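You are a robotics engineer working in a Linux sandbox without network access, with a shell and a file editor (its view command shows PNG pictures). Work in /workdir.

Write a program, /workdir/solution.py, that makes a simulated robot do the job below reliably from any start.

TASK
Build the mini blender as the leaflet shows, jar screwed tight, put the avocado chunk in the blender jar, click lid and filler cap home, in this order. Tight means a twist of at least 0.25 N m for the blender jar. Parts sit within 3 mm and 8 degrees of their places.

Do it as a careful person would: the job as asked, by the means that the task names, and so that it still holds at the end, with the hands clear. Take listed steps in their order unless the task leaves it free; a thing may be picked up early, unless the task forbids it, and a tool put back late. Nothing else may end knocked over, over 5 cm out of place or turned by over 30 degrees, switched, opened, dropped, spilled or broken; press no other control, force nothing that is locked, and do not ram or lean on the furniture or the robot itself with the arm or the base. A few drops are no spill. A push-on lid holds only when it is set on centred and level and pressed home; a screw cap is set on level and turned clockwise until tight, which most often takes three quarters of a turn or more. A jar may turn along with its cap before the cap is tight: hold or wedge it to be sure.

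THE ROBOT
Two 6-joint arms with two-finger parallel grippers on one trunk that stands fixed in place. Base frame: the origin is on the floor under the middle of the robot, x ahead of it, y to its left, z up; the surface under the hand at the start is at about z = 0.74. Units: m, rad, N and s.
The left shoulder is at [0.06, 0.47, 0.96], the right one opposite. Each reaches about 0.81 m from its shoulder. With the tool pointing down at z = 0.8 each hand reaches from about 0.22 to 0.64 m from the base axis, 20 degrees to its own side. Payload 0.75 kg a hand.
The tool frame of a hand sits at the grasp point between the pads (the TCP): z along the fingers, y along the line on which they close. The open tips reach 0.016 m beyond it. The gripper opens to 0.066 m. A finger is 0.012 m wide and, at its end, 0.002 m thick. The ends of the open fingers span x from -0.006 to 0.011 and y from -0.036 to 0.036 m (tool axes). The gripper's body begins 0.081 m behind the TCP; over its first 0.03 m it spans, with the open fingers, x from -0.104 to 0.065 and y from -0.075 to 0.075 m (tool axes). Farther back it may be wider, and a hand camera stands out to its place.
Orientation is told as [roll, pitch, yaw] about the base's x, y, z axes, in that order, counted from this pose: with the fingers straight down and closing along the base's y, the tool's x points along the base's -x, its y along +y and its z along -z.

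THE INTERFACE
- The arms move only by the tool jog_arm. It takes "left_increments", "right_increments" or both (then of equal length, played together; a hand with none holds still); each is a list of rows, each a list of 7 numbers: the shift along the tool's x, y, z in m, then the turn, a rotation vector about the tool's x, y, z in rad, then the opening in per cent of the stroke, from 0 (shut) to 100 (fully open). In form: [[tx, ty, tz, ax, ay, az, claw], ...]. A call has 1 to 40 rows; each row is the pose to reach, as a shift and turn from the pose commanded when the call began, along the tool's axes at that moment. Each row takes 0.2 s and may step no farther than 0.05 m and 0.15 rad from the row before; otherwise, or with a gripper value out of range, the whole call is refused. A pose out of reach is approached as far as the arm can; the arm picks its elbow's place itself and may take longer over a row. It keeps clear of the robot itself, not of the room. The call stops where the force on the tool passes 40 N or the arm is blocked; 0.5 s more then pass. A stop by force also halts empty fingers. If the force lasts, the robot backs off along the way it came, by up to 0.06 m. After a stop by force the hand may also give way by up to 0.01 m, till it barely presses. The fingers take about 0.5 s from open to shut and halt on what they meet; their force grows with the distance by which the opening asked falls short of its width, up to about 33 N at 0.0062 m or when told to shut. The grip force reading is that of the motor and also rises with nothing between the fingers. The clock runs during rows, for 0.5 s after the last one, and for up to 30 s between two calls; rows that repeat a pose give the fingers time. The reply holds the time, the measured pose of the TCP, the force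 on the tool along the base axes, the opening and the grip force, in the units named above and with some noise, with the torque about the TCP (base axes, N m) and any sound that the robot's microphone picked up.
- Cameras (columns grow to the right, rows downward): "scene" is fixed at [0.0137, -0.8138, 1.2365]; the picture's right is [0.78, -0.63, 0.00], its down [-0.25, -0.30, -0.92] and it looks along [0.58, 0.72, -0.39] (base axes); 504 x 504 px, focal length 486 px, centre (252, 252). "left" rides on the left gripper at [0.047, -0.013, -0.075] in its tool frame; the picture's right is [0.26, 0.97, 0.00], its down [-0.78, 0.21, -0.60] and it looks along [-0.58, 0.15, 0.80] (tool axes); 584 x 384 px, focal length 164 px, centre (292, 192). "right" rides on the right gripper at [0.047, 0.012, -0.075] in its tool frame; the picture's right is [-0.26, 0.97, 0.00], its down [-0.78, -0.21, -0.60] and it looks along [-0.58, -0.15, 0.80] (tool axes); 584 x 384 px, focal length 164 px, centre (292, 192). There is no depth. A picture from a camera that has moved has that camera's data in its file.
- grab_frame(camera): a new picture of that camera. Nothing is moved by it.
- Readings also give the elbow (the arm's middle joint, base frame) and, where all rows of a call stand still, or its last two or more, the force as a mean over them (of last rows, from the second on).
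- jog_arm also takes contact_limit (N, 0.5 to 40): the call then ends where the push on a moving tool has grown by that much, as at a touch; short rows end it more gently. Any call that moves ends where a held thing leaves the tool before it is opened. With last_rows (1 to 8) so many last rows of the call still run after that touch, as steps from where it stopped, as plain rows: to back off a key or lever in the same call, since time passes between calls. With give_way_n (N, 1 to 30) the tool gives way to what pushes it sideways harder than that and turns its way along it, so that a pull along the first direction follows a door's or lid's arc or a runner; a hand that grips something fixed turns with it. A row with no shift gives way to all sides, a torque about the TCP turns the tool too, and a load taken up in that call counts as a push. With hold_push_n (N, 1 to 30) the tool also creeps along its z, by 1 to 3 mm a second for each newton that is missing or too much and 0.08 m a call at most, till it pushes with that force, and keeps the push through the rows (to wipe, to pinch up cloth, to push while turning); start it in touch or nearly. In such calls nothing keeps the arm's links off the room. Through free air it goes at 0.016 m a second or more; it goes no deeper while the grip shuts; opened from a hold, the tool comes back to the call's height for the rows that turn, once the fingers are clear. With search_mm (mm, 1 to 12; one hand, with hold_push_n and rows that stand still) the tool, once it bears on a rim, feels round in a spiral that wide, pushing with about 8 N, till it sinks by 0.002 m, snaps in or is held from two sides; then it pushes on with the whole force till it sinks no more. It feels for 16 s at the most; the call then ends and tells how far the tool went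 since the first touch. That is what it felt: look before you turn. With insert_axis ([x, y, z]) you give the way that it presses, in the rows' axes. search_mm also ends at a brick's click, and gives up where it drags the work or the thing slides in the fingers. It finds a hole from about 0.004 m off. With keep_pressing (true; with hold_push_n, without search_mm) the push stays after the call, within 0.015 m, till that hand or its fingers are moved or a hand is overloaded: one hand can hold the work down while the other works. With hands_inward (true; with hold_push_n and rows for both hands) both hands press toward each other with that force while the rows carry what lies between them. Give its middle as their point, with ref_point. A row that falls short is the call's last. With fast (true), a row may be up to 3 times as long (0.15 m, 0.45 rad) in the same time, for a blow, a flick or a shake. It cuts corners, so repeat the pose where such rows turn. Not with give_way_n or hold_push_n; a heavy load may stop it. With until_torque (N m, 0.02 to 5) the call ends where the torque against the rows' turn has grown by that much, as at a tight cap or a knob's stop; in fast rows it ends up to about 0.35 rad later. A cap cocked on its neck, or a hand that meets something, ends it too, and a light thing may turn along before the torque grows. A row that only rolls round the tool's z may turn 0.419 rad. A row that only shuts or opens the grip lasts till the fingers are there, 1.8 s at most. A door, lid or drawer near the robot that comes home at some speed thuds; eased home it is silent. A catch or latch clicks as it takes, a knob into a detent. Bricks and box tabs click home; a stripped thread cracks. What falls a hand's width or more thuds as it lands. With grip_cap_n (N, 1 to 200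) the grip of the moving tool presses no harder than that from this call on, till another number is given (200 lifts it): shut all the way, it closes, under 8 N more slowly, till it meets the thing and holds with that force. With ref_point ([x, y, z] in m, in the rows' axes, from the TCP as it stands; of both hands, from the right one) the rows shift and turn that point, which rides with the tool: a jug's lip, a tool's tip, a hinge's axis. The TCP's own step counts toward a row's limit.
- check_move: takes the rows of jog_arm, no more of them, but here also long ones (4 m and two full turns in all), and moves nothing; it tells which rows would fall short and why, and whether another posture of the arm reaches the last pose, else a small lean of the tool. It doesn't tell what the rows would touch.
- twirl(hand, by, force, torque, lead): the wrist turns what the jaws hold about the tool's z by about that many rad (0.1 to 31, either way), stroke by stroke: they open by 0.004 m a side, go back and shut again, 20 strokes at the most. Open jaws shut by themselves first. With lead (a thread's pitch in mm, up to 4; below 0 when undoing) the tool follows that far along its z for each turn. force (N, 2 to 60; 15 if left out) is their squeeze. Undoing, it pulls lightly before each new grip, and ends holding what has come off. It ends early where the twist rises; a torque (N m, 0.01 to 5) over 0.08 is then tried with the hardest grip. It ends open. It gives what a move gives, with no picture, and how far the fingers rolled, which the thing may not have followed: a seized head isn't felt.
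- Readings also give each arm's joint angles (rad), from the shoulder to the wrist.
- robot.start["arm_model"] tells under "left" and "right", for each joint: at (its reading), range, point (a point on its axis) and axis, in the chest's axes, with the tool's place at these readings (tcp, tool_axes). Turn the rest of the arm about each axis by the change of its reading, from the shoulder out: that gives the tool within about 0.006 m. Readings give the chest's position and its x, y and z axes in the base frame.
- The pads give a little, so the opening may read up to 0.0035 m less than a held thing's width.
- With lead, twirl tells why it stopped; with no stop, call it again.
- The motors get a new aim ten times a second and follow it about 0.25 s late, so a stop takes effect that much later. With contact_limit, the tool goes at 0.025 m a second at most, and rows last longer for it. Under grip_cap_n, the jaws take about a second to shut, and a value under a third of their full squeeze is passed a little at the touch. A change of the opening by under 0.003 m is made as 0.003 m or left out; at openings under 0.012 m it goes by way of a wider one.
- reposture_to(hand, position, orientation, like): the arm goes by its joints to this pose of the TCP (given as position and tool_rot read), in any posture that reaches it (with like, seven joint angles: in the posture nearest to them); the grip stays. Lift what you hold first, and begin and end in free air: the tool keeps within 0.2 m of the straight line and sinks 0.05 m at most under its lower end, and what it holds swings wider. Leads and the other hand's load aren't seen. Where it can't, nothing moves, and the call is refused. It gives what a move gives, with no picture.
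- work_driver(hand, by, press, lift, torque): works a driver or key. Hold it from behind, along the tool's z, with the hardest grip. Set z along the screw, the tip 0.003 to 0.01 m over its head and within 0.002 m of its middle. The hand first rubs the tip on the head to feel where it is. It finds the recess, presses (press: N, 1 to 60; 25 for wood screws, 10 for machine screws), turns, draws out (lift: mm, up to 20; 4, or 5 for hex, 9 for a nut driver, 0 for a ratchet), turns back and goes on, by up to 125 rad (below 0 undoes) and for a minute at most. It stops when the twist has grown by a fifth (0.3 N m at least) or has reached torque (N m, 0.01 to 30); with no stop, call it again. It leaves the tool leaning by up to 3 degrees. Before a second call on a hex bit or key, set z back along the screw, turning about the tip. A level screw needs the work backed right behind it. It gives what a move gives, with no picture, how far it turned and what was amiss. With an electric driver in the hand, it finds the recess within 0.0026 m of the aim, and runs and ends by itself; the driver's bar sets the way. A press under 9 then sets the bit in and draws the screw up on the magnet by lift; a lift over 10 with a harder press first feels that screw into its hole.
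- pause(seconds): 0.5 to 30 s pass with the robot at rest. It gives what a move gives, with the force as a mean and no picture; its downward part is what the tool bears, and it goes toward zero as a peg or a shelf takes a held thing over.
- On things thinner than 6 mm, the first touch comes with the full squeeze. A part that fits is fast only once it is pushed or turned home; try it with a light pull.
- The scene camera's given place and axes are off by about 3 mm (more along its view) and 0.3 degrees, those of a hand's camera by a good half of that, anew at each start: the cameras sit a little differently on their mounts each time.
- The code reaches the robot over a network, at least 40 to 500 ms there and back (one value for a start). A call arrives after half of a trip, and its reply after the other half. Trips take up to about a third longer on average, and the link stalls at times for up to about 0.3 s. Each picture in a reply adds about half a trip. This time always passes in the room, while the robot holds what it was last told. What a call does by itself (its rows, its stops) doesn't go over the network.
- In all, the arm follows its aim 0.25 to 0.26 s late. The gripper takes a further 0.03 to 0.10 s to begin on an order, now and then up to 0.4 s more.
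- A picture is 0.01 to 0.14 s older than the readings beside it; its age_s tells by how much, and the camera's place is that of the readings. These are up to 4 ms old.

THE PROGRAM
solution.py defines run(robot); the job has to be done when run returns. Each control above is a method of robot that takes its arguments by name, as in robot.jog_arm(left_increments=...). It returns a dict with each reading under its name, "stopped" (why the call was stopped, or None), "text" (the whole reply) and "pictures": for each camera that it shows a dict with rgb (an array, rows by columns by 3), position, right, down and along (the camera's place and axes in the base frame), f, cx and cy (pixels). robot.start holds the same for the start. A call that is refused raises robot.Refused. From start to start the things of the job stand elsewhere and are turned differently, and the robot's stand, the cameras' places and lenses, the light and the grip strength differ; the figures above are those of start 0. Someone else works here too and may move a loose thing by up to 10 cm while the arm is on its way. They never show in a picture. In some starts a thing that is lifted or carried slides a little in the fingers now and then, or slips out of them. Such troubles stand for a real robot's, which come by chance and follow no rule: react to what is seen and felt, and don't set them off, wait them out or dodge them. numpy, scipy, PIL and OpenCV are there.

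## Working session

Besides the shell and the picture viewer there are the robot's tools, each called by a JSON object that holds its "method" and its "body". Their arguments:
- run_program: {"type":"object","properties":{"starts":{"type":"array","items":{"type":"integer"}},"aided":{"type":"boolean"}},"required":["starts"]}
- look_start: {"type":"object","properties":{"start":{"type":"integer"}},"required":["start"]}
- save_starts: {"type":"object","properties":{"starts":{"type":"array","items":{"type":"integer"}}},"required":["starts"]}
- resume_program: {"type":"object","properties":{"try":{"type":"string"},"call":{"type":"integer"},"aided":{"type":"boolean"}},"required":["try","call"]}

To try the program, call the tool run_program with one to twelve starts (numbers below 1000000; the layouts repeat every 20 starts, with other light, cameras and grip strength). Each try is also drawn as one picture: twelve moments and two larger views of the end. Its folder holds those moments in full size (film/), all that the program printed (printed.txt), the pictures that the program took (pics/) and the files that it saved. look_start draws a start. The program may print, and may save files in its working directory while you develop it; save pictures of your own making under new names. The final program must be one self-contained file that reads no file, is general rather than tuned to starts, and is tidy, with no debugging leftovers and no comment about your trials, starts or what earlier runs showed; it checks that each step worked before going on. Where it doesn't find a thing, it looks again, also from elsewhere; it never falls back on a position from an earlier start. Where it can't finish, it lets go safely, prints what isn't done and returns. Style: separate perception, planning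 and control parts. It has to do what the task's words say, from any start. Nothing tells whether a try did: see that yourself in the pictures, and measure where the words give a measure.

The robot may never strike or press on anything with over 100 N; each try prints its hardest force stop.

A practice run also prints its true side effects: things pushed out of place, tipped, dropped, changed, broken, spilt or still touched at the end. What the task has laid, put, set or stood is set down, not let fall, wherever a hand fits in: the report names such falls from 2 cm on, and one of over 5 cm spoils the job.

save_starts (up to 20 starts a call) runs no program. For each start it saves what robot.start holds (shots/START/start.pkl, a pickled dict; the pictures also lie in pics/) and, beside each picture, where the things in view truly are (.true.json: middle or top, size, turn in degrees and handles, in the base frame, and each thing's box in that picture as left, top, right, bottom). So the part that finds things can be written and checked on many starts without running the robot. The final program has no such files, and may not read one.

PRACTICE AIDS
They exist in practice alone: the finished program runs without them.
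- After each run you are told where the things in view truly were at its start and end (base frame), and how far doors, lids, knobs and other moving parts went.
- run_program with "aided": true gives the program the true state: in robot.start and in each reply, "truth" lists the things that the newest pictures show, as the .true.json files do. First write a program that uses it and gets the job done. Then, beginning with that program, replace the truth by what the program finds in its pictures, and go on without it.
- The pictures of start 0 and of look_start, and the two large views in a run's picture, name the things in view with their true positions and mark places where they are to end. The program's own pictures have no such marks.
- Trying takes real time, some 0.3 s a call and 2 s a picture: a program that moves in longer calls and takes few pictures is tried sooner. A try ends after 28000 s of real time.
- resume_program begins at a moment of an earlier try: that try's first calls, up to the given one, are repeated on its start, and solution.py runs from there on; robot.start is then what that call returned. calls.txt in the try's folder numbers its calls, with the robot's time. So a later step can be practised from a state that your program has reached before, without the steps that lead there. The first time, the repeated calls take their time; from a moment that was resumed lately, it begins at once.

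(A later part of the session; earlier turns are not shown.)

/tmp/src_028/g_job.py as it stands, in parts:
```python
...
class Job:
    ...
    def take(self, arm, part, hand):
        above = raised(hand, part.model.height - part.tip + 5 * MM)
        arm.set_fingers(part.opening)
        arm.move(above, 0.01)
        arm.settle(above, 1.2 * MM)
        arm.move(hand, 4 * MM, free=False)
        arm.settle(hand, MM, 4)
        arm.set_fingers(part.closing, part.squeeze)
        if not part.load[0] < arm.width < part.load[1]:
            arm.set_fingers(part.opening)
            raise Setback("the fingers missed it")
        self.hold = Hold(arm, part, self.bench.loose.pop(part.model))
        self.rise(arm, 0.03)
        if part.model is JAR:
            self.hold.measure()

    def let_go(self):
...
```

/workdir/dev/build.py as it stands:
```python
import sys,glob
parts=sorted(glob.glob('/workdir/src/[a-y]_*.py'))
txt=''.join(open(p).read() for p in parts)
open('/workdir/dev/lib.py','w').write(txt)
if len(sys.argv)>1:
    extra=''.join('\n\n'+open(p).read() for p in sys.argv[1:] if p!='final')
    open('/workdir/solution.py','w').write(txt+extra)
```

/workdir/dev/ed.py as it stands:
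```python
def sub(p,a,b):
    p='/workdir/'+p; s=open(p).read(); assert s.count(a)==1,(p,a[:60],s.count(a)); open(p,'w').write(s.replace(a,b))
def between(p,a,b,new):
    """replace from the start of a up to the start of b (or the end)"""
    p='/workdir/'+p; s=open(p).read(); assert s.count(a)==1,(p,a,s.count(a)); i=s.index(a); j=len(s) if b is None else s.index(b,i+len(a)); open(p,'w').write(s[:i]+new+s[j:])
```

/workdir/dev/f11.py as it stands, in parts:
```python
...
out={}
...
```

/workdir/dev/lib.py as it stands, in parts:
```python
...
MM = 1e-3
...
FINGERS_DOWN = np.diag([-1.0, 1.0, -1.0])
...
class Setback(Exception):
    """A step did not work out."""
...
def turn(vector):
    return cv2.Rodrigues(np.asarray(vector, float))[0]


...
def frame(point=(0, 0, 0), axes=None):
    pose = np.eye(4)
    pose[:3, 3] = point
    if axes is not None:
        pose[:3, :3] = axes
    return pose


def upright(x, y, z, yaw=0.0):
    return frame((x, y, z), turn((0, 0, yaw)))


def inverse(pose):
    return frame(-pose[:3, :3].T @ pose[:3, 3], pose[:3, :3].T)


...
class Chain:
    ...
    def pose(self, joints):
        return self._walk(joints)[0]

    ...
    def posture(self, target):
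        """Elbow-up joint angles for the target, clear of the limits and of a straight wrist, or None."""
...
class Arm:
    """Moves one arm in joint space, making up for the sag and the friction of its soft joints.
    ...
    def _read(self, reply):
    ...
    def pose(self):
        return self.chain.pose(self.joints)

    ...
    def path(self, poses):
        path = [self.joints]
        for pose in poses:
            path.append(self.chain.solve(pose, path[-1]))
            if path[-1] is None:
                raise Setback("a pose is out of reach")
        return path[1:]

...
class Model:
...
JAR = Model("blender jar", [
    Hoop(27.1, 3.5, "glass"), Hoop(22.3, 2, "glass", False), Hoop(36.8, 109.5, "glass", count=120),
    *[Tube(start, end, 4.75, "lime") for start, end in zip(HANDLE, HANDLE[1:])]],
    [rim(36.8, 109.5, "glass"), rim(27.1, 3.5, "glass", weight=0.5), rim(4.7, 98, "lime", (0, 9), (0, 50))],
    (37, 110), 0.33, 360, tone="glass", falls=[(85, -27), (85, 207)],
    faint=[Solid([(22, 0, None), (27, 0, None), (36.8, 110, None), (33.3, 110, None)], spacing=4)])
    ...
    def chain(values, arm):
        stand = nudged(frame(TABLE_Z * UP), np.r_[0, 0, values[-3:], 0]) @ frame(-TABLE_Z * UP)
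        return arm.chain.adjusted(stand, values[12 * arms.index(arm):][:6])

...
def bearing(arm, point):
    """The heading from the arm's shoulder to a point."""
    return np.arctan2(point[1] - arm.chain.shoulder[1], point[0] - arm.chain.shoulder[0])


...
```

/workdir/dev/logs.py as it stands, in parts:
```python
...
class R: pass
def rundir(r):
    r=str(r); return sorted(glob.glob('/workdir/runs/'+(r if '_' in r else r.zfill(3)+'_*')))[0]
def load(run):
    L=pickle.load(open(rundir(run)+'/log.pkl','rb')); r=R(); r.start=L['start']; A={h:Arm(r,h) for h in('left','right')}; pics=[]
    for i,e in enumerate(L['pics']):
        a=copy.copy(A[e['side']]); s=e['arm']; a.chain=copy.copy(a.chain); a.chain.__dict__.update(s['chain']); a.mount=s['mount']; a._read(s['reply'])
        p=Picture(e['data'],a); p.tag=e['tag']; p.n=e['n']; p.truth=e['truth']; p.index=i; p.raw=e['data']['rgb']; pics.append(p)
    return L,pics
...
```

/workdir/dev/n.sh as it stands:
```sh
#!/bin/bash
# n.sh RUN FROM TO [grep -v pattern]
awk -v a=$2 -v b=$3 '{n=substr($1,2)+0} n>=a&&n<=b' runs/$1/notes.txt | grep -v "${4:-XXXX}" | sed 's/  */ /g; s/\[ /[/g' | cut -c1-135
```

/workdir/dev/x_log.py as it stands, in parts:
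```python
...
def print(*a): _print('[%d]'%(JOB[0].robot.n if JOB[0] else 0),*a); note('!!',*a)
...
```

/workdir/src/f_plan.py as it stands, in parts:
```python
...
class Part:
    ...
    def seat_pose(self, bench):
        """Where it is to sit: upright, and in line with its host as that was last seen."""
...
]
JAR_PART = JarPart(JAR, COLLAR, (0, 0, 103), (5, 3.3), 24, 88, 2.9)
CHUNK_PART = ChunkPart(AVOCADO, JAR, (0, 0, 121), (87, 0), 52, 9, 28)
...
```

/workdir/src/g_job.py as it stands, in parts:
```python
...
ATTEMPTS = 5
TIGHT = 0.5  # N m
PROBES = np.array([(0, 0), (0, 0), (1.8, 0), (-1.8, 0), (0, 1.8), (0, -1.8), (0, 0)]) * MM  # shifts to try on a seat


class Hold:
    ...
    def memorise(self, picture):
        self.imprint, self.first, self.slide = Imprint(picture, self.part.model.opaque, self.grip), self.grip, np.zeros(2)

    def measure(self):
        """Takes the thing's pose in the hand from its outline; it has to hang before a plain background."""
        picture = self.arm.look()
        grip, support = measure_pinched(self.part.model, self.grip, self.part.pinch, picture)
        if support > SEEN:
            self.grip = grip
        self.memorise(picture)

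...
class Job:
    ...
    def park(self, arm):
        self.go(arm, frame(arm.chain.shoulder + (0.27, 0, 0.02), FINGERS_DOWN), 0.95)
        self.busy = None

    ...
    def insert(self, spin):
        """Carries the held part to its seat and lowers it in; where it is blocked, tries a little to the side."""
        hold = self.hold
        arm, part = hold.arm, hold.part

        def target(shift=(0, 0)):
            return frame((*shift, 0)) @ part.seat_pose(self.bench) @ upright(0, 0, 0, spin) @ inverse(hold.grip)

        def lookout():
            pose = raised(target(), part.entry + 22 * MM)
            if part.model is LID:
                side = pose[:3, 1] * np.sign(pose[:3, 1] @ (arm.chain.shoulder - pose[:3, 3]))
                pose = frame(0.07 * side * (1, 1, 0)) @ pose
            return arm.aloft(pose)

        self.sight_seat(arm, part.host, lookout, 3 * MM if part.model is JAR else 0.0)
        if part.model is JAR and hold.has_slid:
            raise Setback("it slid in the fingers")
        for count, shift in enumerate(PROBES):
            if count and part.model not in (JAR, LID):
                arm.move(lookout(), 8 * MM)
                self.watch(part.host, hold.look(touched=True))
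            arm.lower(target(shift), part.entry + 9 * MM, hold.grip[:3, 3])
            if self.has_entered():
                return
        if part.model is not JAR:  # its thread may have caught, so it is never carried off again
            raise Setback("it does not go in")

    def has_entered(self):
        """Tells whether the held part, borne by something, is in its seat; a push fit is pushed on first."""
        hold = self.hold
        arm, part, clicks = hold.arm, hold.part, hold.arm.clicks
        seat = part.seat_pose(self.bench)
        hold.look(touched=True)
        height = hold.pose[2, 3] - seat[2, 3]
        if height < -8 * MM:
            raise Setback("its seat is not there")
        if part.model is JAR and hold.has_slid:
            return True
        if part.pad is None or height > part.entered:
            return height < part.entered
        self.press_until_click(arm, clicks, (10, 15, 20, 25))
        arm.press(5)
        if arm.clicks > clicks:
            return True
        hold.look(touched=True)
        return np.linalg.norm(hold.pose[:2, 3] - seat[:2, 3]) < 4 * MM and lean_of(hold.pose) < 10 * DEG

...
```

```bash
cd /workdir/dev && cat > f15.py <<'EOF'
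from logs import *
import re
exec(open('f11.py').read().split('out={}')[0].split('import re')[1])
names=sys.argv[1].split(',')
for run in sys.argv[2:]:
    L,pics=load(run); notes=open(rundir(run)+'/notes.txt').read(); cs={c[0]:c for c in L['calls']}
    for m in re.finditer(r'\[(\d+)\] glide \[(.*?)\] F\S+ w(\S+)',notes):
        n=int(m[1]); end=np.array([float(x) for x in m[2].split()])
        pe=[(p,e) for p,e in zip(pics,L['pics']) if p.n<=n][-1]; p,e=pe
        nxt=[(q,f) for q,f in zip(pics,L['pics']) if q.n>n][0]
        if not e['hold'] or not nxt[1]['hold'] or e['hold'][0].split()[-1] not in names: continue
        arm=copy.copy(p.arm); grip=nxt[1]['hold'][1]; arm._read(cs[n][4]); tgt=(arm.pose@grip)[:3,3]-end*MM; Rm=turn((0,0,-bearing(arm,tgt))); out=[]; k=n
        while cs[k][2]=='jog_arm' and len(out)<9:
            arm._read(cs[k][4]); d=1000*Rm@((arm.pose@grip)[:3,3]-tgt); out.append('%.1f,%.1f@%.0f%s'%(d[0],d[1],d[2]-2,'*'*int(arm.force[2]>3.5)))
            if len(cs[k][3][arm.side+'_increments'])!=2: break
            k-=1
        print(run[-2:],e['hold'][0].split()[-1][:5],' '.join(out[::-1]))
EOF
python3 f15.py jar,lid,beater 041_start48 041_start40 041_start41 041_start43 041_start46 041_start56 041_start57 041_start59 | sort -k2,2 -s
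```

```text
48 beate -0.8,0.5@18 -0.3,0.6@14 -0.2,0.7@11 0.2,0.6@8 0.7,0.5@6*
40 beate -1.7,-0.7@16 -1.6,0.8@13 -0.7,0.6@8 0.3,0.4@7 0.7,0.6@7*
41 beate 0.0,0.6@20 0.8,0.6@19 -0.0,0.0@14 -0.3,-0.1@12 0.9,0.0@11 0.2,-0.1@7 0.5,-0.2@6* 0.6,-0.2@6* 1.1,-0.1@6*
43 beate -0.0,0.3@19 -0.1,0.1@16 -0.4,0.2@12 -0.5,0.2@8 -0.3,0.1@7*
46 beate -0.5,0.8@21 0.0,-1.3@17 0.2,-1.3@13 0.4,0.3@10 0.7,0.3@8*
56 beate -0.8,0.2@18 0.0,0.2@15 -0.8,0.3@12 -0.6,0.2@8 -0.1,0.4@6 1.3,0.3@5*
57 beate -0.6,-0.3@19 -0.6,-0.1@16 -1.2,-0.3@9 0.2,-0.2@8 0.3,-0.2@6*
59 beate 0.1,-0.1@19 -0.8,-0.0@15 0.8,-0.0@15 1.2,0.2@14 1.0,0.1@10 0.1,0.3@6 0.8,0.4@5* 1.2,0.4@5* 1.0,0.3@5*
48 jar -1.7,-0.0@15 -0.2,-0.9@13 0.6,-0.8@12 1.2,-0.5@9 0.8,-1.1@6 0.8,-1.4@5* 1.0,-2.2@5* 0.8,-2.5@4*
48 jar -0.8,-1.0@14 -0.7,0.8@9 -1.2,1.0@6 0.1,-0.3@5* 0.9,-1.8@4*
40 jar -0.4,-1.4@15 -0.2,-1.2@11 -0.1,-1.1@8 0.3,-1.2@5 0.1,-0.0@2 0.5,-0.7@1*
41 jar -3.7,0.6@10 -3.3,0.7@10 -0.9,0.5@10 2.5,0.0@10 1.6,0.2@5 1.0,-0.4@1*
43 jar -0.1,0.4@16 -0.7,0.3@10 -0.7,0.2@7 0.4,0.0@6 0.2,-0.3@5 0.4,-0.1@5 0.9,-0.3@4 0.5,-0.2@2* 1.0,-0.3@2*
46 jar 0.6,1.2@14 -0.9,1.5@8 0.7,1.6@8 0.1,1.3@4 0.7,1.1@2 1.2,1.1@1 1.4,1.3@2* 1.3,1.3@2* 1.3,1.4@2*
56 jar -0.6,-1.0@12 -1.0,-0.8@8 -0.5,-0.8@5 -0.1,-0.6@4 1.2,-0.9@4 1.8,-0.3@1 1.4,-0.2@1* 1.5,0.0@1* 1.5,0.0@1*
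57 jar 0.4,-1.0@15 0.4,-0.2@12 -0.1,-0.1@8 0.3,-0.2@6 -1.0,0.3@2 -0.8,0.5@2 -0.4,0.3@1* 1.7,0.1@1*
59 jar -0.9,0.5@15 -0.4,0.4@13 1.8,0.2@12 0.4,0.3@7 -0.0,0.3@4 -0.1,0.5@1 0.6,-0.2@1 1.3,-0.4@1* 2.0,-0.5@1*
40 lid -0.2,0.0@19 -0.6,0.2@15 -0.1,0.2@12 0.2,0.1@10 0.4,0.3@7 0.1,-0.1@2 0.6,-0.1@2 1.1,-0.0@2* 0.9,-0.1@2*
41 lid -1.1,-0.2@17 -0.2,-0.2@15 -0.5,0.5@11 -0.6,0.6@7 0.1,0.6@5 -0.1,0.5@3 0.7,0.3@2* 0.5,0.4@2* 0.8,0.4@2*
43 lid 0.3,-0.3@16 -0.1,-0.1@10 0.5,-0.2@7 -0.3,-0.3@1 0.1,-0.3@1 -0.3,-0.4@2* 0.3,-0.6@2* 0.8,-0.6@2* 0.9,-0.8@1*
46 lid 0.0,0.2@17 -0.5,-0.3@13 -0.3,-0.1@10 0.3,-0.5@6 0.5,0.2@3* 2.1,0.5@3*
56 lid 0.2,-0.3@14 -0.7,-0.4@10 -0.1,-0.4@8 0.3,-0.4@5 -0.1,-0.7@2 0.3,-0.5@2 0.4,-0.4@2* 1.0,-0.7@2* 0.4,-0.6@1*
57 lid 0.2,-0.4@18 -0.1,-0.5@15 -0.7,-0.3@11 -0.0,-0.2@10 0.6,-0.3@7 0.0,-0.2@3 0.6,-0.3@3 0.8,-0.3@2* 0.9,-0.4@2*
59 lid -0.0,0.8@18 -0.0,0.8@14 -0.1,0.7@10 -1.3,-0.3@6 -0.5,-0.3@6 0.6,-0.3@4 0.4,0.0@3* 0.6,0.1@3* 0.9,0.1@2*
```

```bash
cd /workdir && python3 - <<'EOF'
import sys; sys.path.insert(0,'dev')
from ed import *
g='src/g_job.py'
sub(g,'''PROBES = np.array([(0, 0), (0, 0), (1.8, 0), (-1.8, 0), (0, 1.8), (0, -1.8), (0, 0)]) * MM  # shifts to try on a seat
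''','''# Shifts to try on a seat, outward from the arm and across.
PROBES = np.array([(0, 0), (0, 0), (1.8, 0), (-1.8, 0), (0, 1.8), (0, -1.8), (2.2, 2.2), (2.2, -2.2), (-2.2, 2.2),
                   (-2.2, -2.2), (0, 0)]) * MM
''')
sub(g,'''            self.grip = grip
        self.memorise(picture)''','''            self.grip = frame((GLASS_SHIFT, 0, 0)) @ grip
        self.memorise(picture)''')
sub(g,'''TIGHT = 0.5  # N m
''','''TIGHT = 0.5  # N m
GLASS_SHIFT = 1.0 * MM  # the jar in the hand is this much nearer to the camera's side than it looks
''')
sub(g,'''            return frame((*shift, 0)) @ part.seat_pose(self.bench) @ upright(0, 0, 0, spin) @ inverse(hold.grip)
''','''            seat = part.seat_pose(self.bench)
            offset = turn((0, 0, bearing(arm, seat[:3, 3]))) @ (*shift, 0)
            return frame(offset) @ seat @ upright(0, 0, 0, spin) @ inverse(hold.grip)
''')
sub(g,'''        if part.model is not JAR:  # its thread may have caught, so it is never carried off again
            raise Setback("it does not go in")
''','''        sunk = hold.pose[2, 3] - hold.slide[0] - part.seat_pose(self.bench)[2, 3] < part.entered
        if not (part.model is JAR and sunk):  # a jar that has sunk in the fingers may have caught its thread
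            raise Setback("it does not go in")
''')
sub(g,'''        if part.model is JAR and hold.has_slid:
            return True
''','''        if part.model is JAR:
            height -= min(hold.slide[0], 0)
''')
sub('src/f_plan.py','(0, 0, 103), (5, 3.3), 24','(0, 0, 103), (7, 2.9), 24')
EOF
grep -n "entry" src/*.py | cut -c1-160
```

```text
src/e_scene.py:261:    return [entry[1:] for entry in sorted(found, key=lambda entry: -entry[0])]
src/f_plan.py:94:    It sits at `seat` in the base's frame, on its `host`. Of its `entry`, the first height above the seat is where it
src/f_plan.py:106:    def __init__(self, model, host, seat, entry, opening, tip, width, pad=None, keyed=False):
src/f_plan.py:108:        self.entry, self.entered = np.array(entry) * MM
src/f_plan.py:306:        totals = worth + merits(arm, ends, (part.release, part.width), bench, but, part.entry + 25 * MM)
src/g_job.py:329:            pose = raised(target(), part.entry + 22 * MM)
src/g_job.py:342:            arm.lower(target(shift), part.entry + 9 * MM, hold.grip[:3, 3])
src/g_job.py:382:        if -3 * MM < arm.lower(hand, 12 * MM) < part.entry + 3 * MM:
```

```bash
cd /workdir && python3 dev/build.py dev/x_log.py && time python3 dev/plan_check.py 0 3 6 8 14 16 18 19 2>&1 | cut -c1-220
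```

```text
0 [516. -28.]>[370. -13.] r14 T cou:l3/11 kno:l0/10 col:l3/12 pla:l3/11 rin:l3/11 bea:l3/12 jar:r5/12 chu:r0/11 lid:r6/12 cap:r9/12 w [8, 2] 8s
3 [516. 122.]>[370.  82.] l14 T cou:l0/11 kno:l0/12 col:l0/12 pla:l0/11 rin:l0/11 bea:l0/11 jar:r21/12 chu:l6/11 lid:r27/12 cap:r30/12 w [0, 21] 11s
6 [466. 122.]>[368. 112.] l14 T cou:l0/11 kno:l0/11 col:l0/12 pla:l0/11 rin:l0/11 bea:l0/12 jar:r30/12 chu:l0/11 lid:l24/12 cap:l18/8 w [0, 27] 10s
8 [466. -78.]>[368. -38.] r14 T cou:l6/11 speed knob FAIL Awkward('no arm can both take it and fit it') col:l9/12 pla:l9/11 rin:l9/11 bea:l9/12 jar:r5/12 chu:r0/11 lid:r0/12 cap:r3/12 w [12, 0] 9s
14 [516.  72.]>[370.  57.] l14 T cou:l0/11 kno:l0/11 col:l0/12 pla:l0/11 rin:l0/11 bea:l0/10 jar:r16/12 chu:r0/11 lid:r21/12 cap:r24/12 w [0, 16] 10s
16 [516.  72.]>[370.  52.] l14 T cou:l0/11 kno:l0/11 col:l0/12 pla:l0/11 rin:l0/11 bea:l0/9 jar:r16/12 chu:r0/11 lid:r21/12 cap:r24/12 w [0, 15] 10s
18 [566.  72.]>[420.  62.] l14 T cou:l0/11 kno:l0/9 col:l0/12 pla:l0/11 rin:l0/11 bea:l0/9 jar:r24/12 chu:r0/11 lid:r30/12 cap:r33/12 w [0, 23] 11s
19 [516.  22.]>[370. -13.] l14 T cou:l3/11 kno:l0/8 col:l3/12 pla:l3/11 rin:l3/11 bea:l3/12 jar:r5/12 chu:r0/11 lid:r6/12 cap:r9/11 w [8, 2] 7s
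real	1m15.789s
user	1m14.302s
sys	0m1.747s
```

```bash
cd /workdir && grep -h "setting\|MOVED\|FIND" runs/041_start{56,57,59,46,41,43}/notes.txt | cut -c1-130 | head -30; dev/n.sh 041_start48 120 190 "glide\|press\|cand\|stack\|heard" | head; grep -h "cpu" runs/041*/notes.txt | tr '\n' ' '
```

```text
[509] MOVED avocado chunk [0.365, 0.057, 0.927] -> [0.371, 0.064, 0.874] yaw -121.0 -121.0 tilt 45
[505] MOVED avocado chunk [0.368, -0.045, 0.927] -> [0.368, -0.045, 0.875] yaw 83.0 83.0 tilt 1
[124] MOVED speed knob [0.294, 0.335, 0.748] -> [0.282, 0.257, 0.748] yaw 90.0 99.0 tilt 0
[125] FIND speed knob
[348] MOVED blunt beater [0.362, -0.014, 0.853] -> [0.362, -0.014, 0.857] yaw -84.0 -84.0 tilt 0
[349] MOVED blunt beater [0.362, -0.014, 0.857] -> [0.362, -0.014, 0.853] yaw -84.0 -83.0 tilt 0
[536] MOVED avocado chunk [0.363, -0.013, 0.928] -> [0.368, -0.008, 0.874] yaw -124.0 -120.0 tilt 38
[70] MOVED jar collar [0.4, 0.297, 0.762] -> [0.376, 0.361, 0.762] yaw -30.0 -30.0 tilt 0
[175] FIND jar collar
[519] MOVED avocado chunk [0.359, 0.113, 0.926] -> [0.36, 0.111, 0.875] yaw 121.0 120.0 tilt 0
[551] MOVED avocado chunk [0.36, 0.111, 0.874] -> [0.364, 0.102, 0.874] yaw 120.0 119.0 tilt 19
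[501] MOVED avocado chunk [0.366, -0.002, 0.928] -> [0.37, 0.002, 0.874] yaw 54.0 56.0 tilt 20
[296] MOVED blunt beater [0.406, 0.424, 0.753] -> [0.36, 0.396, 0.752] yaw 103.0 101.0 tilt 0
[297] FIND beater
[520] MOVED avocado chunk [0.372, 0.087, 0.927] -> [0.357, 0.084, 0.878] yaw -119.0 -62.0 tilt 73
[125] ===== Fit the speed knob t=253
[125] plan left tilt 12 roll 100 room 0 [0.]
[128] see #23 speed knob 0.86 [0.3 0.3 -0.5] err [-1.1 0.4 1.2] 0 tilt 0/0
[160] entered True [0.2 -0.9 0.8] err [1.7 -2.2 0. ] -0 tilt 2/1
[178] ===== Fit the jar collar t=320
[178] plan left tilt 9 roll 50 room 12 [0.]
[182] see #28 jar collar 0.92 [0.8 -0.3 0. ] err [0.9 0.2 -0.6] 0 tilt 0/0
[692] cpu 101 [629] cpu 86 [639] cpu 102 [628] cpu 105 [558] cpu 184 [633] cpu 88 [621] cpu 85 [656] cpu 108 
```

View /workdir/runs/041_start40/film.png

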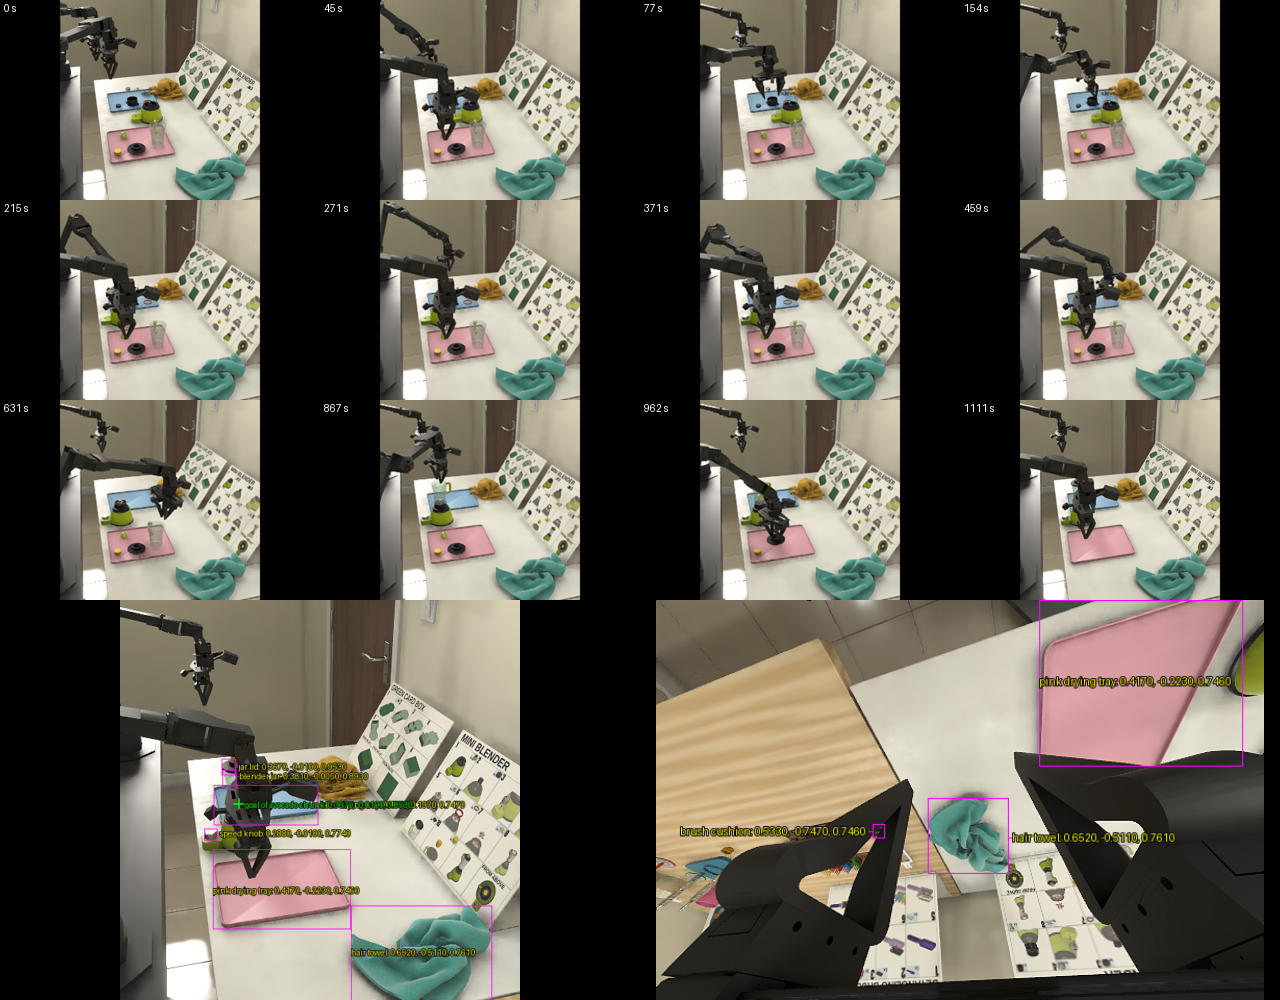

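```bash
cd /workdir/dev && python3 - <<'EOF'
from logs import *
L=pickle.load(open('/workdir/shots/0/start.pkl','rb')); r=R(); r.start=L
for s in('left','right'):
    a=Arm(r,s); print(a.chain.limits.T)
    for off in [(0.27,0,0.02),(0.27,0,0.08),(0.27,0,0.1),(0.3,0,0.1),(0.3,0,0.13),(0.27,0,0.13),(0.3,0,0.16)]:
        q=a.chain.posture(frame(a.chain.shoulder+off,FINGERS_DOWN)); print(s,off,q if q is None else np.round(q,2).tolist())
EOF
```

```text
[[-3.1 -1.8  0.  -3.1 -1.8 -3.1]
 [ 3.1  1.2  3.1  3.1  2.2  3.1]]
left (0.27, 0, 0.02) [0.0, -0.25, 2.11, 0.0, 1.28, -0.0]
left (0.27, 0, 0.08) [0.0, -0.29, 1.94, 0.0, 1.49, -0.0]
left (0.27, 0, 0.1) [0.0, -0.29, 1.88, 0.0, 1.56, -0.0]
left (0.3, 0, 0.1) [0.0, -0.2, 1.79, 0.0, 1.55, -0.0]
left (0.3, 0, 0.13) [0.0, -0.19, 1.68, 0.0, 1.65, -0.0]
left (0.27, 0, 0.13) [0.0, -0.29, 1.78, 0.0, 1.66, -0.0]
left (0.3, 0, 0.16) [0.0, -0.18, 1.57, 0.0, 1.75, -0.0]
[[-3.1 -1.8  0.  -3.1 -1.8 -3.1]
 [ 3.1  1.2  3.1  3.1  2.2  3.1]]
right (0.27, 0, 0.02) [-0.0, -0.25, 2.11, -0.0, 1.28, -0.0]
right (0.27, 0, 0.08) [-0.0, -0.29, 1.94, -0.0, 1.49, -0.0]
right (0.27, 0, 0.1) [-0.0, -0.29, 1.88, -0.0, 1.56, -0.0]
right (0.3, 0, 0.1) [-0.0, -0.2, 1.79, -0.0, 1.55, -0.0]
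right (0.3, 0, 0.13) [-0.0, -0.19, 1.68, -0.0, 1.65, -0.0]
right (0.27, 0, 0.13) [-0.0, -0.29, 1.78, -0.0, 1.66, -0.0]
right (0.3, 0, 0.16) [-0.0, -0.18, 1.57, -0.0, 1.75, -0.0]
```

```bash
cd /workdir && sed -i 's/arm.chain.shoulder + (0.27, 0, 0.02)/arm.chain.shoulder + (0.27, 0, 0.12)/' src/g_job.py && python3 dev/build.py dev/x_log.py
```

```text
(no output)
```

{"method": "run_program", "body": {"starts": [45,49,50,51,42,44,47,68], "aided": true}}

```text
start 45: the program ran to its end; ended at 1009 s after 620 calls; force stops 0; side effects: none; picture: runs/042_start45/film.png
truly, at the start (base frame, m): jar collar middle [0.4, 0.247, 0.762], turned -30.0 degrees; spindle plate middle [0.495, 0.352, 0.758], turned -70.0 degrees; sealing ring middle [0.487, 0.245, 0.748], turned -90.0 degrees; drive coupling middle [0.32, 0.237, 0.751], turned -90.0 degrees; speed knob middle [0.342, 0.376, 0.752], turned 171.0 degrees; blunt beater middle [0.471, 0.443, 0.748], turned 91.0 degrees; blender jar middle [0.475, -0.165, 0.799], turned -92.0 degrees; avocado chunk middle [0.344, -0.074, 0.757], turned 113.0 degrees; blender jar top [0.474, -0.18, 0.759], turned 88.0 degrees; jar lid middle [0.379, -0.181, 0.755], turned -92.0 degrees; filler cap middle [0.299, -0.188, 0.754], turned -92.0 degrees; pink drying tray middle [0.401, -0.132, 0.746], turned -92.0 degrees; mini blender base middle [0.445, 0.072, 0.782], turned -90.0 degrees; blue drying tray middle [0.405, 0.297, 0.747], turned -90.0 degrees
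truly, at the end (base frame, m): jar collar middle [0.365, 0.056, 0.829], turned -90.0 degrees; spindle plate middle [0.365, 0.056, 0.84], turned -123.0 degrees; sealing ring middle [0.365, 0.056, 0.835], turned -131.0 degrees; speed knob middle [0.286, 0.056, 0.774], turned -90.0 degrees; blunt beater middle [0.365, 0.056, 0.853], turned 38.0 degrees; blender jar middle [0.379, 0.05, 0.893], turned 157.0 degrees; avocado chunk middle [0.363, 0.068, 0.873], turned 26.0 degrees; blender jar top [0.365, 0.056, 0.853], turned -23.0 degrees; jar lid middle [0.365, 0.056, 0.953], turned -107.0 degrees; filler cap middle [0.365, 0.056, 0.968], turned -45.0 degrees; blue drying tray middle [0.405, 0.297, 0.747], turned -90.0 degrees; brush cushion middle [0.483, -0.647, 0.746], turned -5.0 degrees; hair towel middle [0.602, -0.411, 0.761], its own corners [[0.678, -0.335, 0.743], [0.61, -0.392, 0.743], [0.463, -0.357, 0.778], [0.566, -0.534, 0.746]], 28% lying open; yellow t-shirt middle [0.621, 0.333, 0.772], its own corners (two of the hem, then the upper outer ends) [[0.701, 0.337, 0.741], [0.629, 0.329, 0.741], [0.573, 0.431, 0.741], [0.677, 0.256, 0.741]], the middle of its top edge [0.538, 0.356, 0.746], 21% lying open
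[620] The job is done.

start 49: the program ran to its end; ended at 1208 s after 630 calls; force stops 0; side effects: none; picture: runs/042_start49/film.png
truly, at the start (base frame, m): jar collar middle [0.4, 0.197, 0.762], turned -30.0 degrees; spindle plate middle [0.495, 0.302, 0.758], turned -70.0 degrees; sealing ring middle [0.487, 0.195, 0.748], turned -90.0 degrees; drive coupling middle [0.32, 0.187, 0.751], turned -90.0 degrees; speed knob middle [0.288, 0.293, 0.752], turned -84.0 degrees; blunt beater middle [0.362, 0.386, 0.748], turned 93.0 degrees; blender jar middle [0.457, -0.213, 0.799], turned -84.0 degrees; avocado chunk middle [0.315, -0.141, 0.757], turned 121.0 degrees; blender jar top [0.458, -0.228, 0.759], turned 96.0 degrees; jar lid middle [0.364, -0.243, 0.755], turned -84.0 degrees; filler cap middle [0.286, -0.261, 0.754], turned -84.0 degrees; pink drying tray middle [0.379, -0.191, 0.746], turned -84.0 degrees; mini blender base middle [0.445, 0.022, 0.782], turned -90.0 degrees; blue drying tray middle [0.405, 0.247, 0.747], turned -90.0 degrees
truly, at the end (base frame, m): jar collar middle [0.371, -0.002, 0.829], turned -89.0 degrees; spindle plate middle [0.371, -0.002, 0.84], turned -100.0 degrees; sealing ring middle [0.37, -0.002, 0.835], turned -125.0 degrees; speed knob middle [0.292, -0.002, 0.774], turned -90.0 degrees; blunt beater middle [0.371, -0.002, 0.853], turned 107.0 degrees; blender jar middle [0.386, -0.003, 0.893], turned 174.0 degrees; avocado chunk middle [0.373, 0.009, 0.874], turned 68.0 degrees; blender jar top [0.371, -0.002, 0.853], turned -6.0 degrees; jar lid middle [0.371, -0.002, 0.953], turned -68.0 degrees; filler cap middle [0.371, -0.002, 0.968], turned -68.0 degrees; blue drying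 tray middle [0.406, 0.247, 0.747], turned -90.0 degrees; hair towel middle [0.602, -0.461, 0.761], its own corners [[0.678, -0.385, 0.743], [0.61, -0.442, 0.743], [0.464, -0.407, 0.778], [0.566, -0.584, 0.746]], 28% lying open; brush cushion middle [0.484, -0.697, 0.746], turned -5.0 degrees; pink drying tray middle [0.379, -0.191, 0.746], turned -84.0 degrees
[630] The job is done.

start 50: the program ran to its end; ended at 1185 s after 629 calls; force stops 0; side effects: none; picture: runs/042_start50/film.png
truly, at the start (base frame, m): jar collar middle [0.4, 0.297, 0.762], turned -30.0 degrees; spindle plate middle [0.495, 0.402, 0.758], turned -70.0 degrees; sealing ring middle [0.487, 0.295, 0.748], turned -90.0 degrees; drive coupling middle [0.32, 0.287, 0.751], turned -90.0 degrees; speed knob middle [0.405, 0.482, 0.748], turned -102.0 degrees; blunt beater middle [0.352, 0.391, 0.752], turned -139.0 degrees; blender jar middle [0.471, -0.111, 0.799], turned -77.0 degrees; avocado chunk middle [0.321, -0.057, 0.757], turned 128.0 degrees; blender jar top [0.474, -0.125, 0.759], turned 103.0 degrees; jar lid middle [0.383, -0.151, 0.755], turned -77.0 degrees; filler cap middle [0.307, -0.179, 0.754], turned -77.0 degrees; pink drying tray middle [0.391, -0.098, 0.746], turned -77.0 degrees; mini blender base middle [0.445, 0.122, 0.782], turned -90.0 degrees; blue drying tray middle [0.405, 0.347, 0.747], turned -90.0 degrees
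truly, at the end (base frame, m): jar collar middle [0.365, 0.095, 0.829], turned -89.0 degrees; spindle plate middle [0.366, 0.095, 0.84], turned -109.0 degrees; sealing ring middle [0.366, 0.095, 0.835], turned -113.0 degrees; speed knob middle [0.287, 0.094, 0.774], turned -89.0 degrees; blunt beater middle [0.366, 0.095, 0.853], turned -173.0 degrees; blender jar middle [0.38, 0.093, 0.893], turned 173.0 degrees; avocado chunk middle [0.359, 0.085, 0.873], turned 154.0 degrees; blender jar top [0.365, 0.095, 0.853], turned -7.0 degrees; jar lid middle [0.365, 0.095, 0.953], turned -90.0 degrees; filler cap middle [0.307, -0.179, 0.754], turned -77.0 degrees; blue drying tray middle [0.405, 0.347, 0.747], turned -90.0 degrees; brush cushion middle [0.483, -0.597, 0.746], turned -5.0 degrees; hair towel middle [0.602, -0.361, 0.761], its own corners [[0.678, -0.285, 0.743], [0.61, -0.342, 0.743], [0.463, -0.307, 0.778], [0.566, -0.484, 0.746]], 28% lying open; yellow t-shirt middle [0.622, 0.383, 0.772], its own corners (two of the hem, then the upper outer ends) [[0.701, 0.387, 0.741], [0.629, 0.379, 0.741], [0.573, 0.481, 0.741], [0.677, 0.306, 0.741]], the middle of its top edge [0.538, 0.406, 0.746], 21% lying open
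[563] Fit the filler cap: a pose is out of reach.
[579] Fit the filler cap: a pose is out of reach.
[594] Fit the filler cap: a pose is out of reach.
[609] Fit the filler cap: a pose is out of reach.
[624] Fit the filler cap: a pose is out of reach.
[629] Not done: Fit the filler cap.

start 51: the program ran to its end; ended at 1200 s after 726 calls; force stops 0; side effects: none; picture: runs/042_start51/film.png
truly, at the start (base frame, m): jar collar middle [0.45, 0.147, 0.762], turned -30.0 degrees; spindle plate middle [0.545, 0.252, 0.758], turned -70.0 degrees; sealing ring middle [0.537, 0.145, 0.748], turned -90.0 degrees; drive coupling middle [0.37, 0.137, 0.751], turned -90.0 degrees; speed knob middle [0.522, 0.347, 0.748], turned 164.0 degrees; blunt beater middle [0.384, 0.244, 0.752], turned -79.0 degrees; blender jar middle [0.485, -0.288, 0.799], turned -91.0 degrees; avocado chunk middle [0.351, -0.2, 0.757], turned 114.0 degrees; blender jar top [0.485, -0.303, 0.759], turned 89.0 degrees; jar lid middle [0.39, -0.307, 0.755], turned -91.0 degrees; filler cap middle [0.309, -0.316, 0.754], turned -91.0 degrees; pink drying tray middle [0.41, -0.257, 0.746], turned -91.0 degrees; mini blender base middle [0.495, -0.028, 0.782], turned -90.0 degrees; blue drying tray middle [0.455, 0.197, 0.747], turned -90.0 degrees
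truly, at the end (base frame, m): jar collar middle [0.366, -0.015, 0.829], turned -91.0 degrees; spindle plate middle [0.367, -0.016, 0.84], turned -105.0 degrees; sealing ring middle [0.366, -0.014, 0.835], turned -136.0 degrees; speed knob middle [0.287, -0.014, 0.774], turned -91.0 degrees; blunt beater middle [0.366, -0.016, 0.853], turned -110.0 degrees; blender jar middle [0.381, -0.013, 0.893], turned -172.0 degrees; avocado chunk middle [0.356, -0.008, 0.872], turned 65.0 degrees; blender jar top [0.366, -0.015, 0.853], turned 8.0 degrees; jar lid middle [0.366, -0.015, 0.953], turned -60.0 degrees; filler cap middle [0.366, -0.015, 0.968], turned -61.0 degrees; pink drying tray middle [0.41, -0.257, 0.746], turned -91.0 degrees
[539] Fit the jar lid: the blender jar does not show.
[592] Fit the jar lid: the blender jar does not show.
[726] The job is done.

start 42: the program ran to its end; ended at 2324 s after 983 calls; force stops 0; side effects: none; picture: runs/042_start42/film.png
truly, at the start (base frame, m): jar collar middle [0.4, 0.097, 0.762], turned -30.0 degrees; spindle plate middle [0.495, 0.202, 0.758], turned -70.0 degrees; sealing ring middle [0.487, 0.095, 0.748], turned -90.0 degrees; drive coupling middle [0.32, 0.087, 0.751], turned -90.0 degrees; speed knob middle [0.357, 0.296, 0.748], turned 0.0 degrees; blunt beater middle [0.378, 0.223, 0.753], turned -179.0 degrees; blender jar middle [0.457, -0.323, 0.799], turned -96.0 degrees; avocado chunk middle [0.332, -0.224, 0.757], turned 109.0 degrees; blender jar top [0.455, -0.338, 0.759], turned 84.0 degrees; jar lid middle [0.36, -0.334, 0.755], turned -96.0 degrees; filler cap middle [0.28, -0.336, 0.754], turned -96.0 degrees; pink drying tray middle [0.385, -0.286, 0.746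], turned -96.0 degrees; blue drying tray middle [0.405, 0.147, 0.747], turned -90.0 degrees; mini blender base middle [0.445, -0.078, 0.782], turned -90.0 degrees; hair towel middle [0.602, -0.561, 0.761], its own corners [[0.678, -0.485, 0.743], [0.61, -0.542, 0.743], [0.463, -0.507, 0.778], [0.566, -0.684, 0.746]], 28% lying open
truly, at the end (base frame, m): jar collar middle [0.483, -0.26, 0.774], turned 63.0 degrees; spindle plate middle [0.47, -0.254, 0.774], turned 69.0 degrees; sealing ring middle [0.473, -0.256, 0.774], turned 64.0 degrees; drive coupling middle [0.362, -0.039, 0.819], turned -93.0 degrees; speed knob middle [0.283, -0.035, 0.774], turned -94.0 degrees; blunt beater middle [0.458, -0.249, 0.773], turned -114.0 degrees; blender jar middle [0.414, -0.245, 0.773], turned 65.0 degrees; avocado chunk middle [0.333, -0.224, 0.757], turned 109.0 degrees; blender jar top [0.457, -0.248, 0.776], turned -115.0 degrees; jar lid middle [0.362, -0.333, 0.755], turned -96.0 degrees; filler cap middle [0.281, -0.336, 0.754], turned -96.0 degrees; pink drying tray middle [0.386, -0.285, 0.746], turned -96.0 degrees; hair towel middle [0.602, -0.561, 0.761], its own corners [[0.678, -0.485, 0.743], [0.61, -0.542, 0.743], [0.463, -0.507, 0.778], [0.566, -0.684, 0.746]], 28% lying open
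[453] Fit the blender jar: it does not go in.
[712] Fit the blender jar: the blender jar is not to be found.
[804] Fit the blender jar: the fingers did not take it cleanly.
[926] Fit the blender jar: something is in the fingers' way.
[978] Fit the blender jar: no arm can take it.
[983] Not done: Fit the blender jar; Screw the jar tight; Put the avocado chunk in; Fit the jar lid; Fit the filler cap.

start 44: the program ran to its end; ended at 934 s after 646 calls; force stops 0; side effects: none; picture: runs/042_start44/film.png
truly, at the start (base frame, m): jar collar middle [0.4, 0.147, 0.762], turned -30.0 degrees; spindle plate middle [0.495, 0.252, 0.758], turned -70.0 degrees; sealing ring middle [0.487, 0.145, 0.748], turned -90.0 degrees; drive coupling middle [0.32, 0.137, 0.751], turned -90.0 degrees; speed knob middle [0.406, 0.264, 0.753], turned -17.0 degrees; blunt beater middle [0.322, 0.199, 0.752], turned -174.0 degrees; blender jar middle [0.448, -0.262, 0.799], turned -92.0 degrees; avocado chunk middle [0.317, -0.17, 0.757], turned 113.0 degrees; blender jar top [0.447, -0.277, 0.759], turned 88.0 degrees; jar lid middle [0.352, -0.278, 0.755], turned -92.0 degrees; filler cap middle [0.272, -0.285, 0.754], turned -92.0 degrees; pink drying tray middle [0.374, -0.229, 0.746], turned -92.0 degrees; blue drying tray middle [0.405, 0.197, 0.747], turned -90.0 degrees; mini blender base middle [0.445, -0.028, 0.782], turned -90.0 degrees
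truly, at the end (base frame, m): jar collar middle [0.369, -0.02, 0.829], turned -93.0 degrees; spindle plate middle [0.369, -0.02, 0.84], turned -102.0 degrees; sealing ring middle [0.369, -0.021, 0.835], turned -113.0 degrees; speed knob middle [0.29, -0.017, 0.774], turned -93.0 degrees; blunt beater middle [0.369, -0.02, 0.853], turned 178.0 degrees; blender jar middle [0.384, -0.019, 0.893], turned -176.0 degrees; avocado chunk middle [0.361, -0.023, 0.874], turned 75.0 degrees; blender jar top [0.369, -0.02, 0.853], turned 4.0 degrees; jar lid middle [0.369, -0.02, 0.953], turned -64.0 degrees; filler cap middle [0.369, -0.02, 0.968], turned -79.0 degrees; pink drying tray middle [0.374, -0.229, 0.746], turned -92.0 degrees; hair towel middle [0.602, -0.511, 0.761], its own corners [[0.678, -0.435, 0.743], [0.61, -0.492, 0.743], [0.463, -0.457, 0.778], [0.566, -0.634, 0.746]], 28% lying open; blue drying tray middle [0.405, 0.197, 0.747], turned -90.0 degrees
[646] The job is done.

start 47: the program ran to its end; ended at 1139 s after 629 calls; force stops 0; side effects: none; picture: runs/042_start47/film.png
truly, at the start (base frame, m): jar collar middle [0.4, 0.097, 0.762], turned -30.0 degrees; spindle plate middle [0.495, 0.202, 0.758], turned -70.0 degrees; sealing ring middle [0.487, 0.095, 0.748], turned -90.0 degrees; drive coupling middle [0.32, 0.087, 0.751], turned -90.0 degrees; speed knob middle [0.334, 0.243, 0.752], turned -11.0 degrees; blunt beater middle [0.27, 0.292, 0.748], turned 162.0 degrees; blender jar middle [0.482, -0.32, 0.799], turned -82.0 degrees; avocado chunk middle [0.336, -0.254, 0.757], turned 123.0 degrees; blender jar top [0.484, -0.335, 0.759], turned 98.0 degrees; jar lid middle [0.391, -0.354, 0.755], turned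 -82.0 degrees; filler cap middle [0.313, -0.375, 0.754], turned -82.0 degrees; blue drying tray middle [0.405, 0.147, 0.747], turned -90.0 degrees; mini blender base middle [0.445, -0.078, 0.782], turned -90.0 degrees; pink drying tray middle [0.403, -0.301, 0.746], turned -82.0 degrees
truly, at the end (base frame, m): jar collar middle [0.365, -0.041, 0.829], turned -93.0 degrees; spindle plate middle [0.365, -0.041, 0.84], turned -102.0 degrees; sealing ring middle [0.365, -0.041, 0.835], turned -107.0 degrees; speed knob middle [0.286, -0.036, 0.774], turned -93.0 degrees; blunt beater middle [0.365, -0.041, 0.853], turned 105.0 degrees; blender jar middle [0.377, -0.033, 0.893], turned -147.0 degrees; avocado chunk middle [0.36, -0.047, 0.874], turned 86.0 degrees; blender jar top [0.365, -0.041, 0.853], turned 33.0 degrees; jar lid middle [0.365, -0.041, 0.953], turned -44.0 degrees; filler cap middle [0.365, -0.041, 0.968], turned -54.0 degrees; pink drying tray middle [0.403, -0.301, 0.746], turned -82.0 degrees; hair towel middle [0.602, -0.561, 0.761], its own corners [[0.678, -0.485, 0.743], [0.61, -0.542, 0.743], [0.463, -0.507, 0.778], [0.566, -0.684, 0.746]], 28% lying open
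[629] The job is done.

start 68: the program ran to its end; ended at 946 s after 644 calls; force stops 0; side effects: none; picture: runs/042_start68/film.png
truly, at the start (base frame, m): jar collar middle [0.4, 0.097, 0.762], turned -30.0 degrees; spindle plate middle [0.495, 0.202, 0.758], turned -70.0 degrees; sealing ring middle [0.487, 0.095, 0.748], turned -90.0 degrees; drive coupling middle [0.32, 0.087, 0.751], turned -90.0 degrees; speed knob middle [0.425, 0.277, 0.748], turned -78.0 degrees; blunt beater middle [0.296, 0.298, 0.748], turned 85.0 degrees; blender jar middle [0.48, -0.333, 0.799], turned -90.0 degrees; avocado chunk middle [0.346, -0.247, 0.757], turned 115.0 degrees; blender jar top [0.48, -0.348, 0.759], turned 90.0 degrees; jar lid middle [0.385, -0.353, 0.755], turned -90.0 degrees; filler cap middle [0.305, -0.363, 0.754], turned -90.0 degrees; blue drying tray middle [0.405, 0.147, 0.747], turned -90.0 degrees; mini blender base middle [0.445, -0.078, 0.782], turned -90.0 degrees; yellow t-shirt middle [0.621, 0.183, 0.771], its own corners (two of the hem, then the upper outer ends) [[0.701, 0.187, 0.741], [0.629, 0.179, 0.741], [0.573, 0.281, 0.741], [0.677, 0.106, 0.741]], the middle of its top edge [0.538, 0.206, 0.746], 21% lying open; pink drying tray middle [0.405, -0.303, 0.746], turned -90.0 degrees
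truly, at the end (base frame, m): jar collar middle [0.368, -0.044, 0.829], turned -92.0 degrees; spindle plate middle [0.368, -0.044, 0.84], turned -109.0 degrees; sealing ring middle [0.368, -0.044, 0.835], turned -113.0 degrees; speed knob middle [0.289, -0.042, 0.774], turned -87.0 degrees; blunt beater middle [0.368, -0.044, 0.853], turned 97.0 degrees; blender jar middle [0.38, -0.036, 0.893], turned -144.0 degrees; avocado chunk middle [0.369, -0.043, 0.874], turned 84.0 degrees; blender jar top [0.368, -0.044, 0.853], turned 36.0 degrees; jar lid middle [0.368, -0.044, 0.953], turned -61.0 degrees; filler cap middle [0.368, -0.044, 0.968], turned -62.0 degrees; pink drying tray middle [0.405, -0.303, 0.746], turned -90.0 degrees; hair towel middle [0.602, -0.561, 0.761], its own corners [[0.678, -0.485, 0.743], [0.61, -0.542, 0.743], [0.464, -0.507, 0.778], [0.566, -0.684, 0.746]], 28% lying open
[644] The job is done.
```

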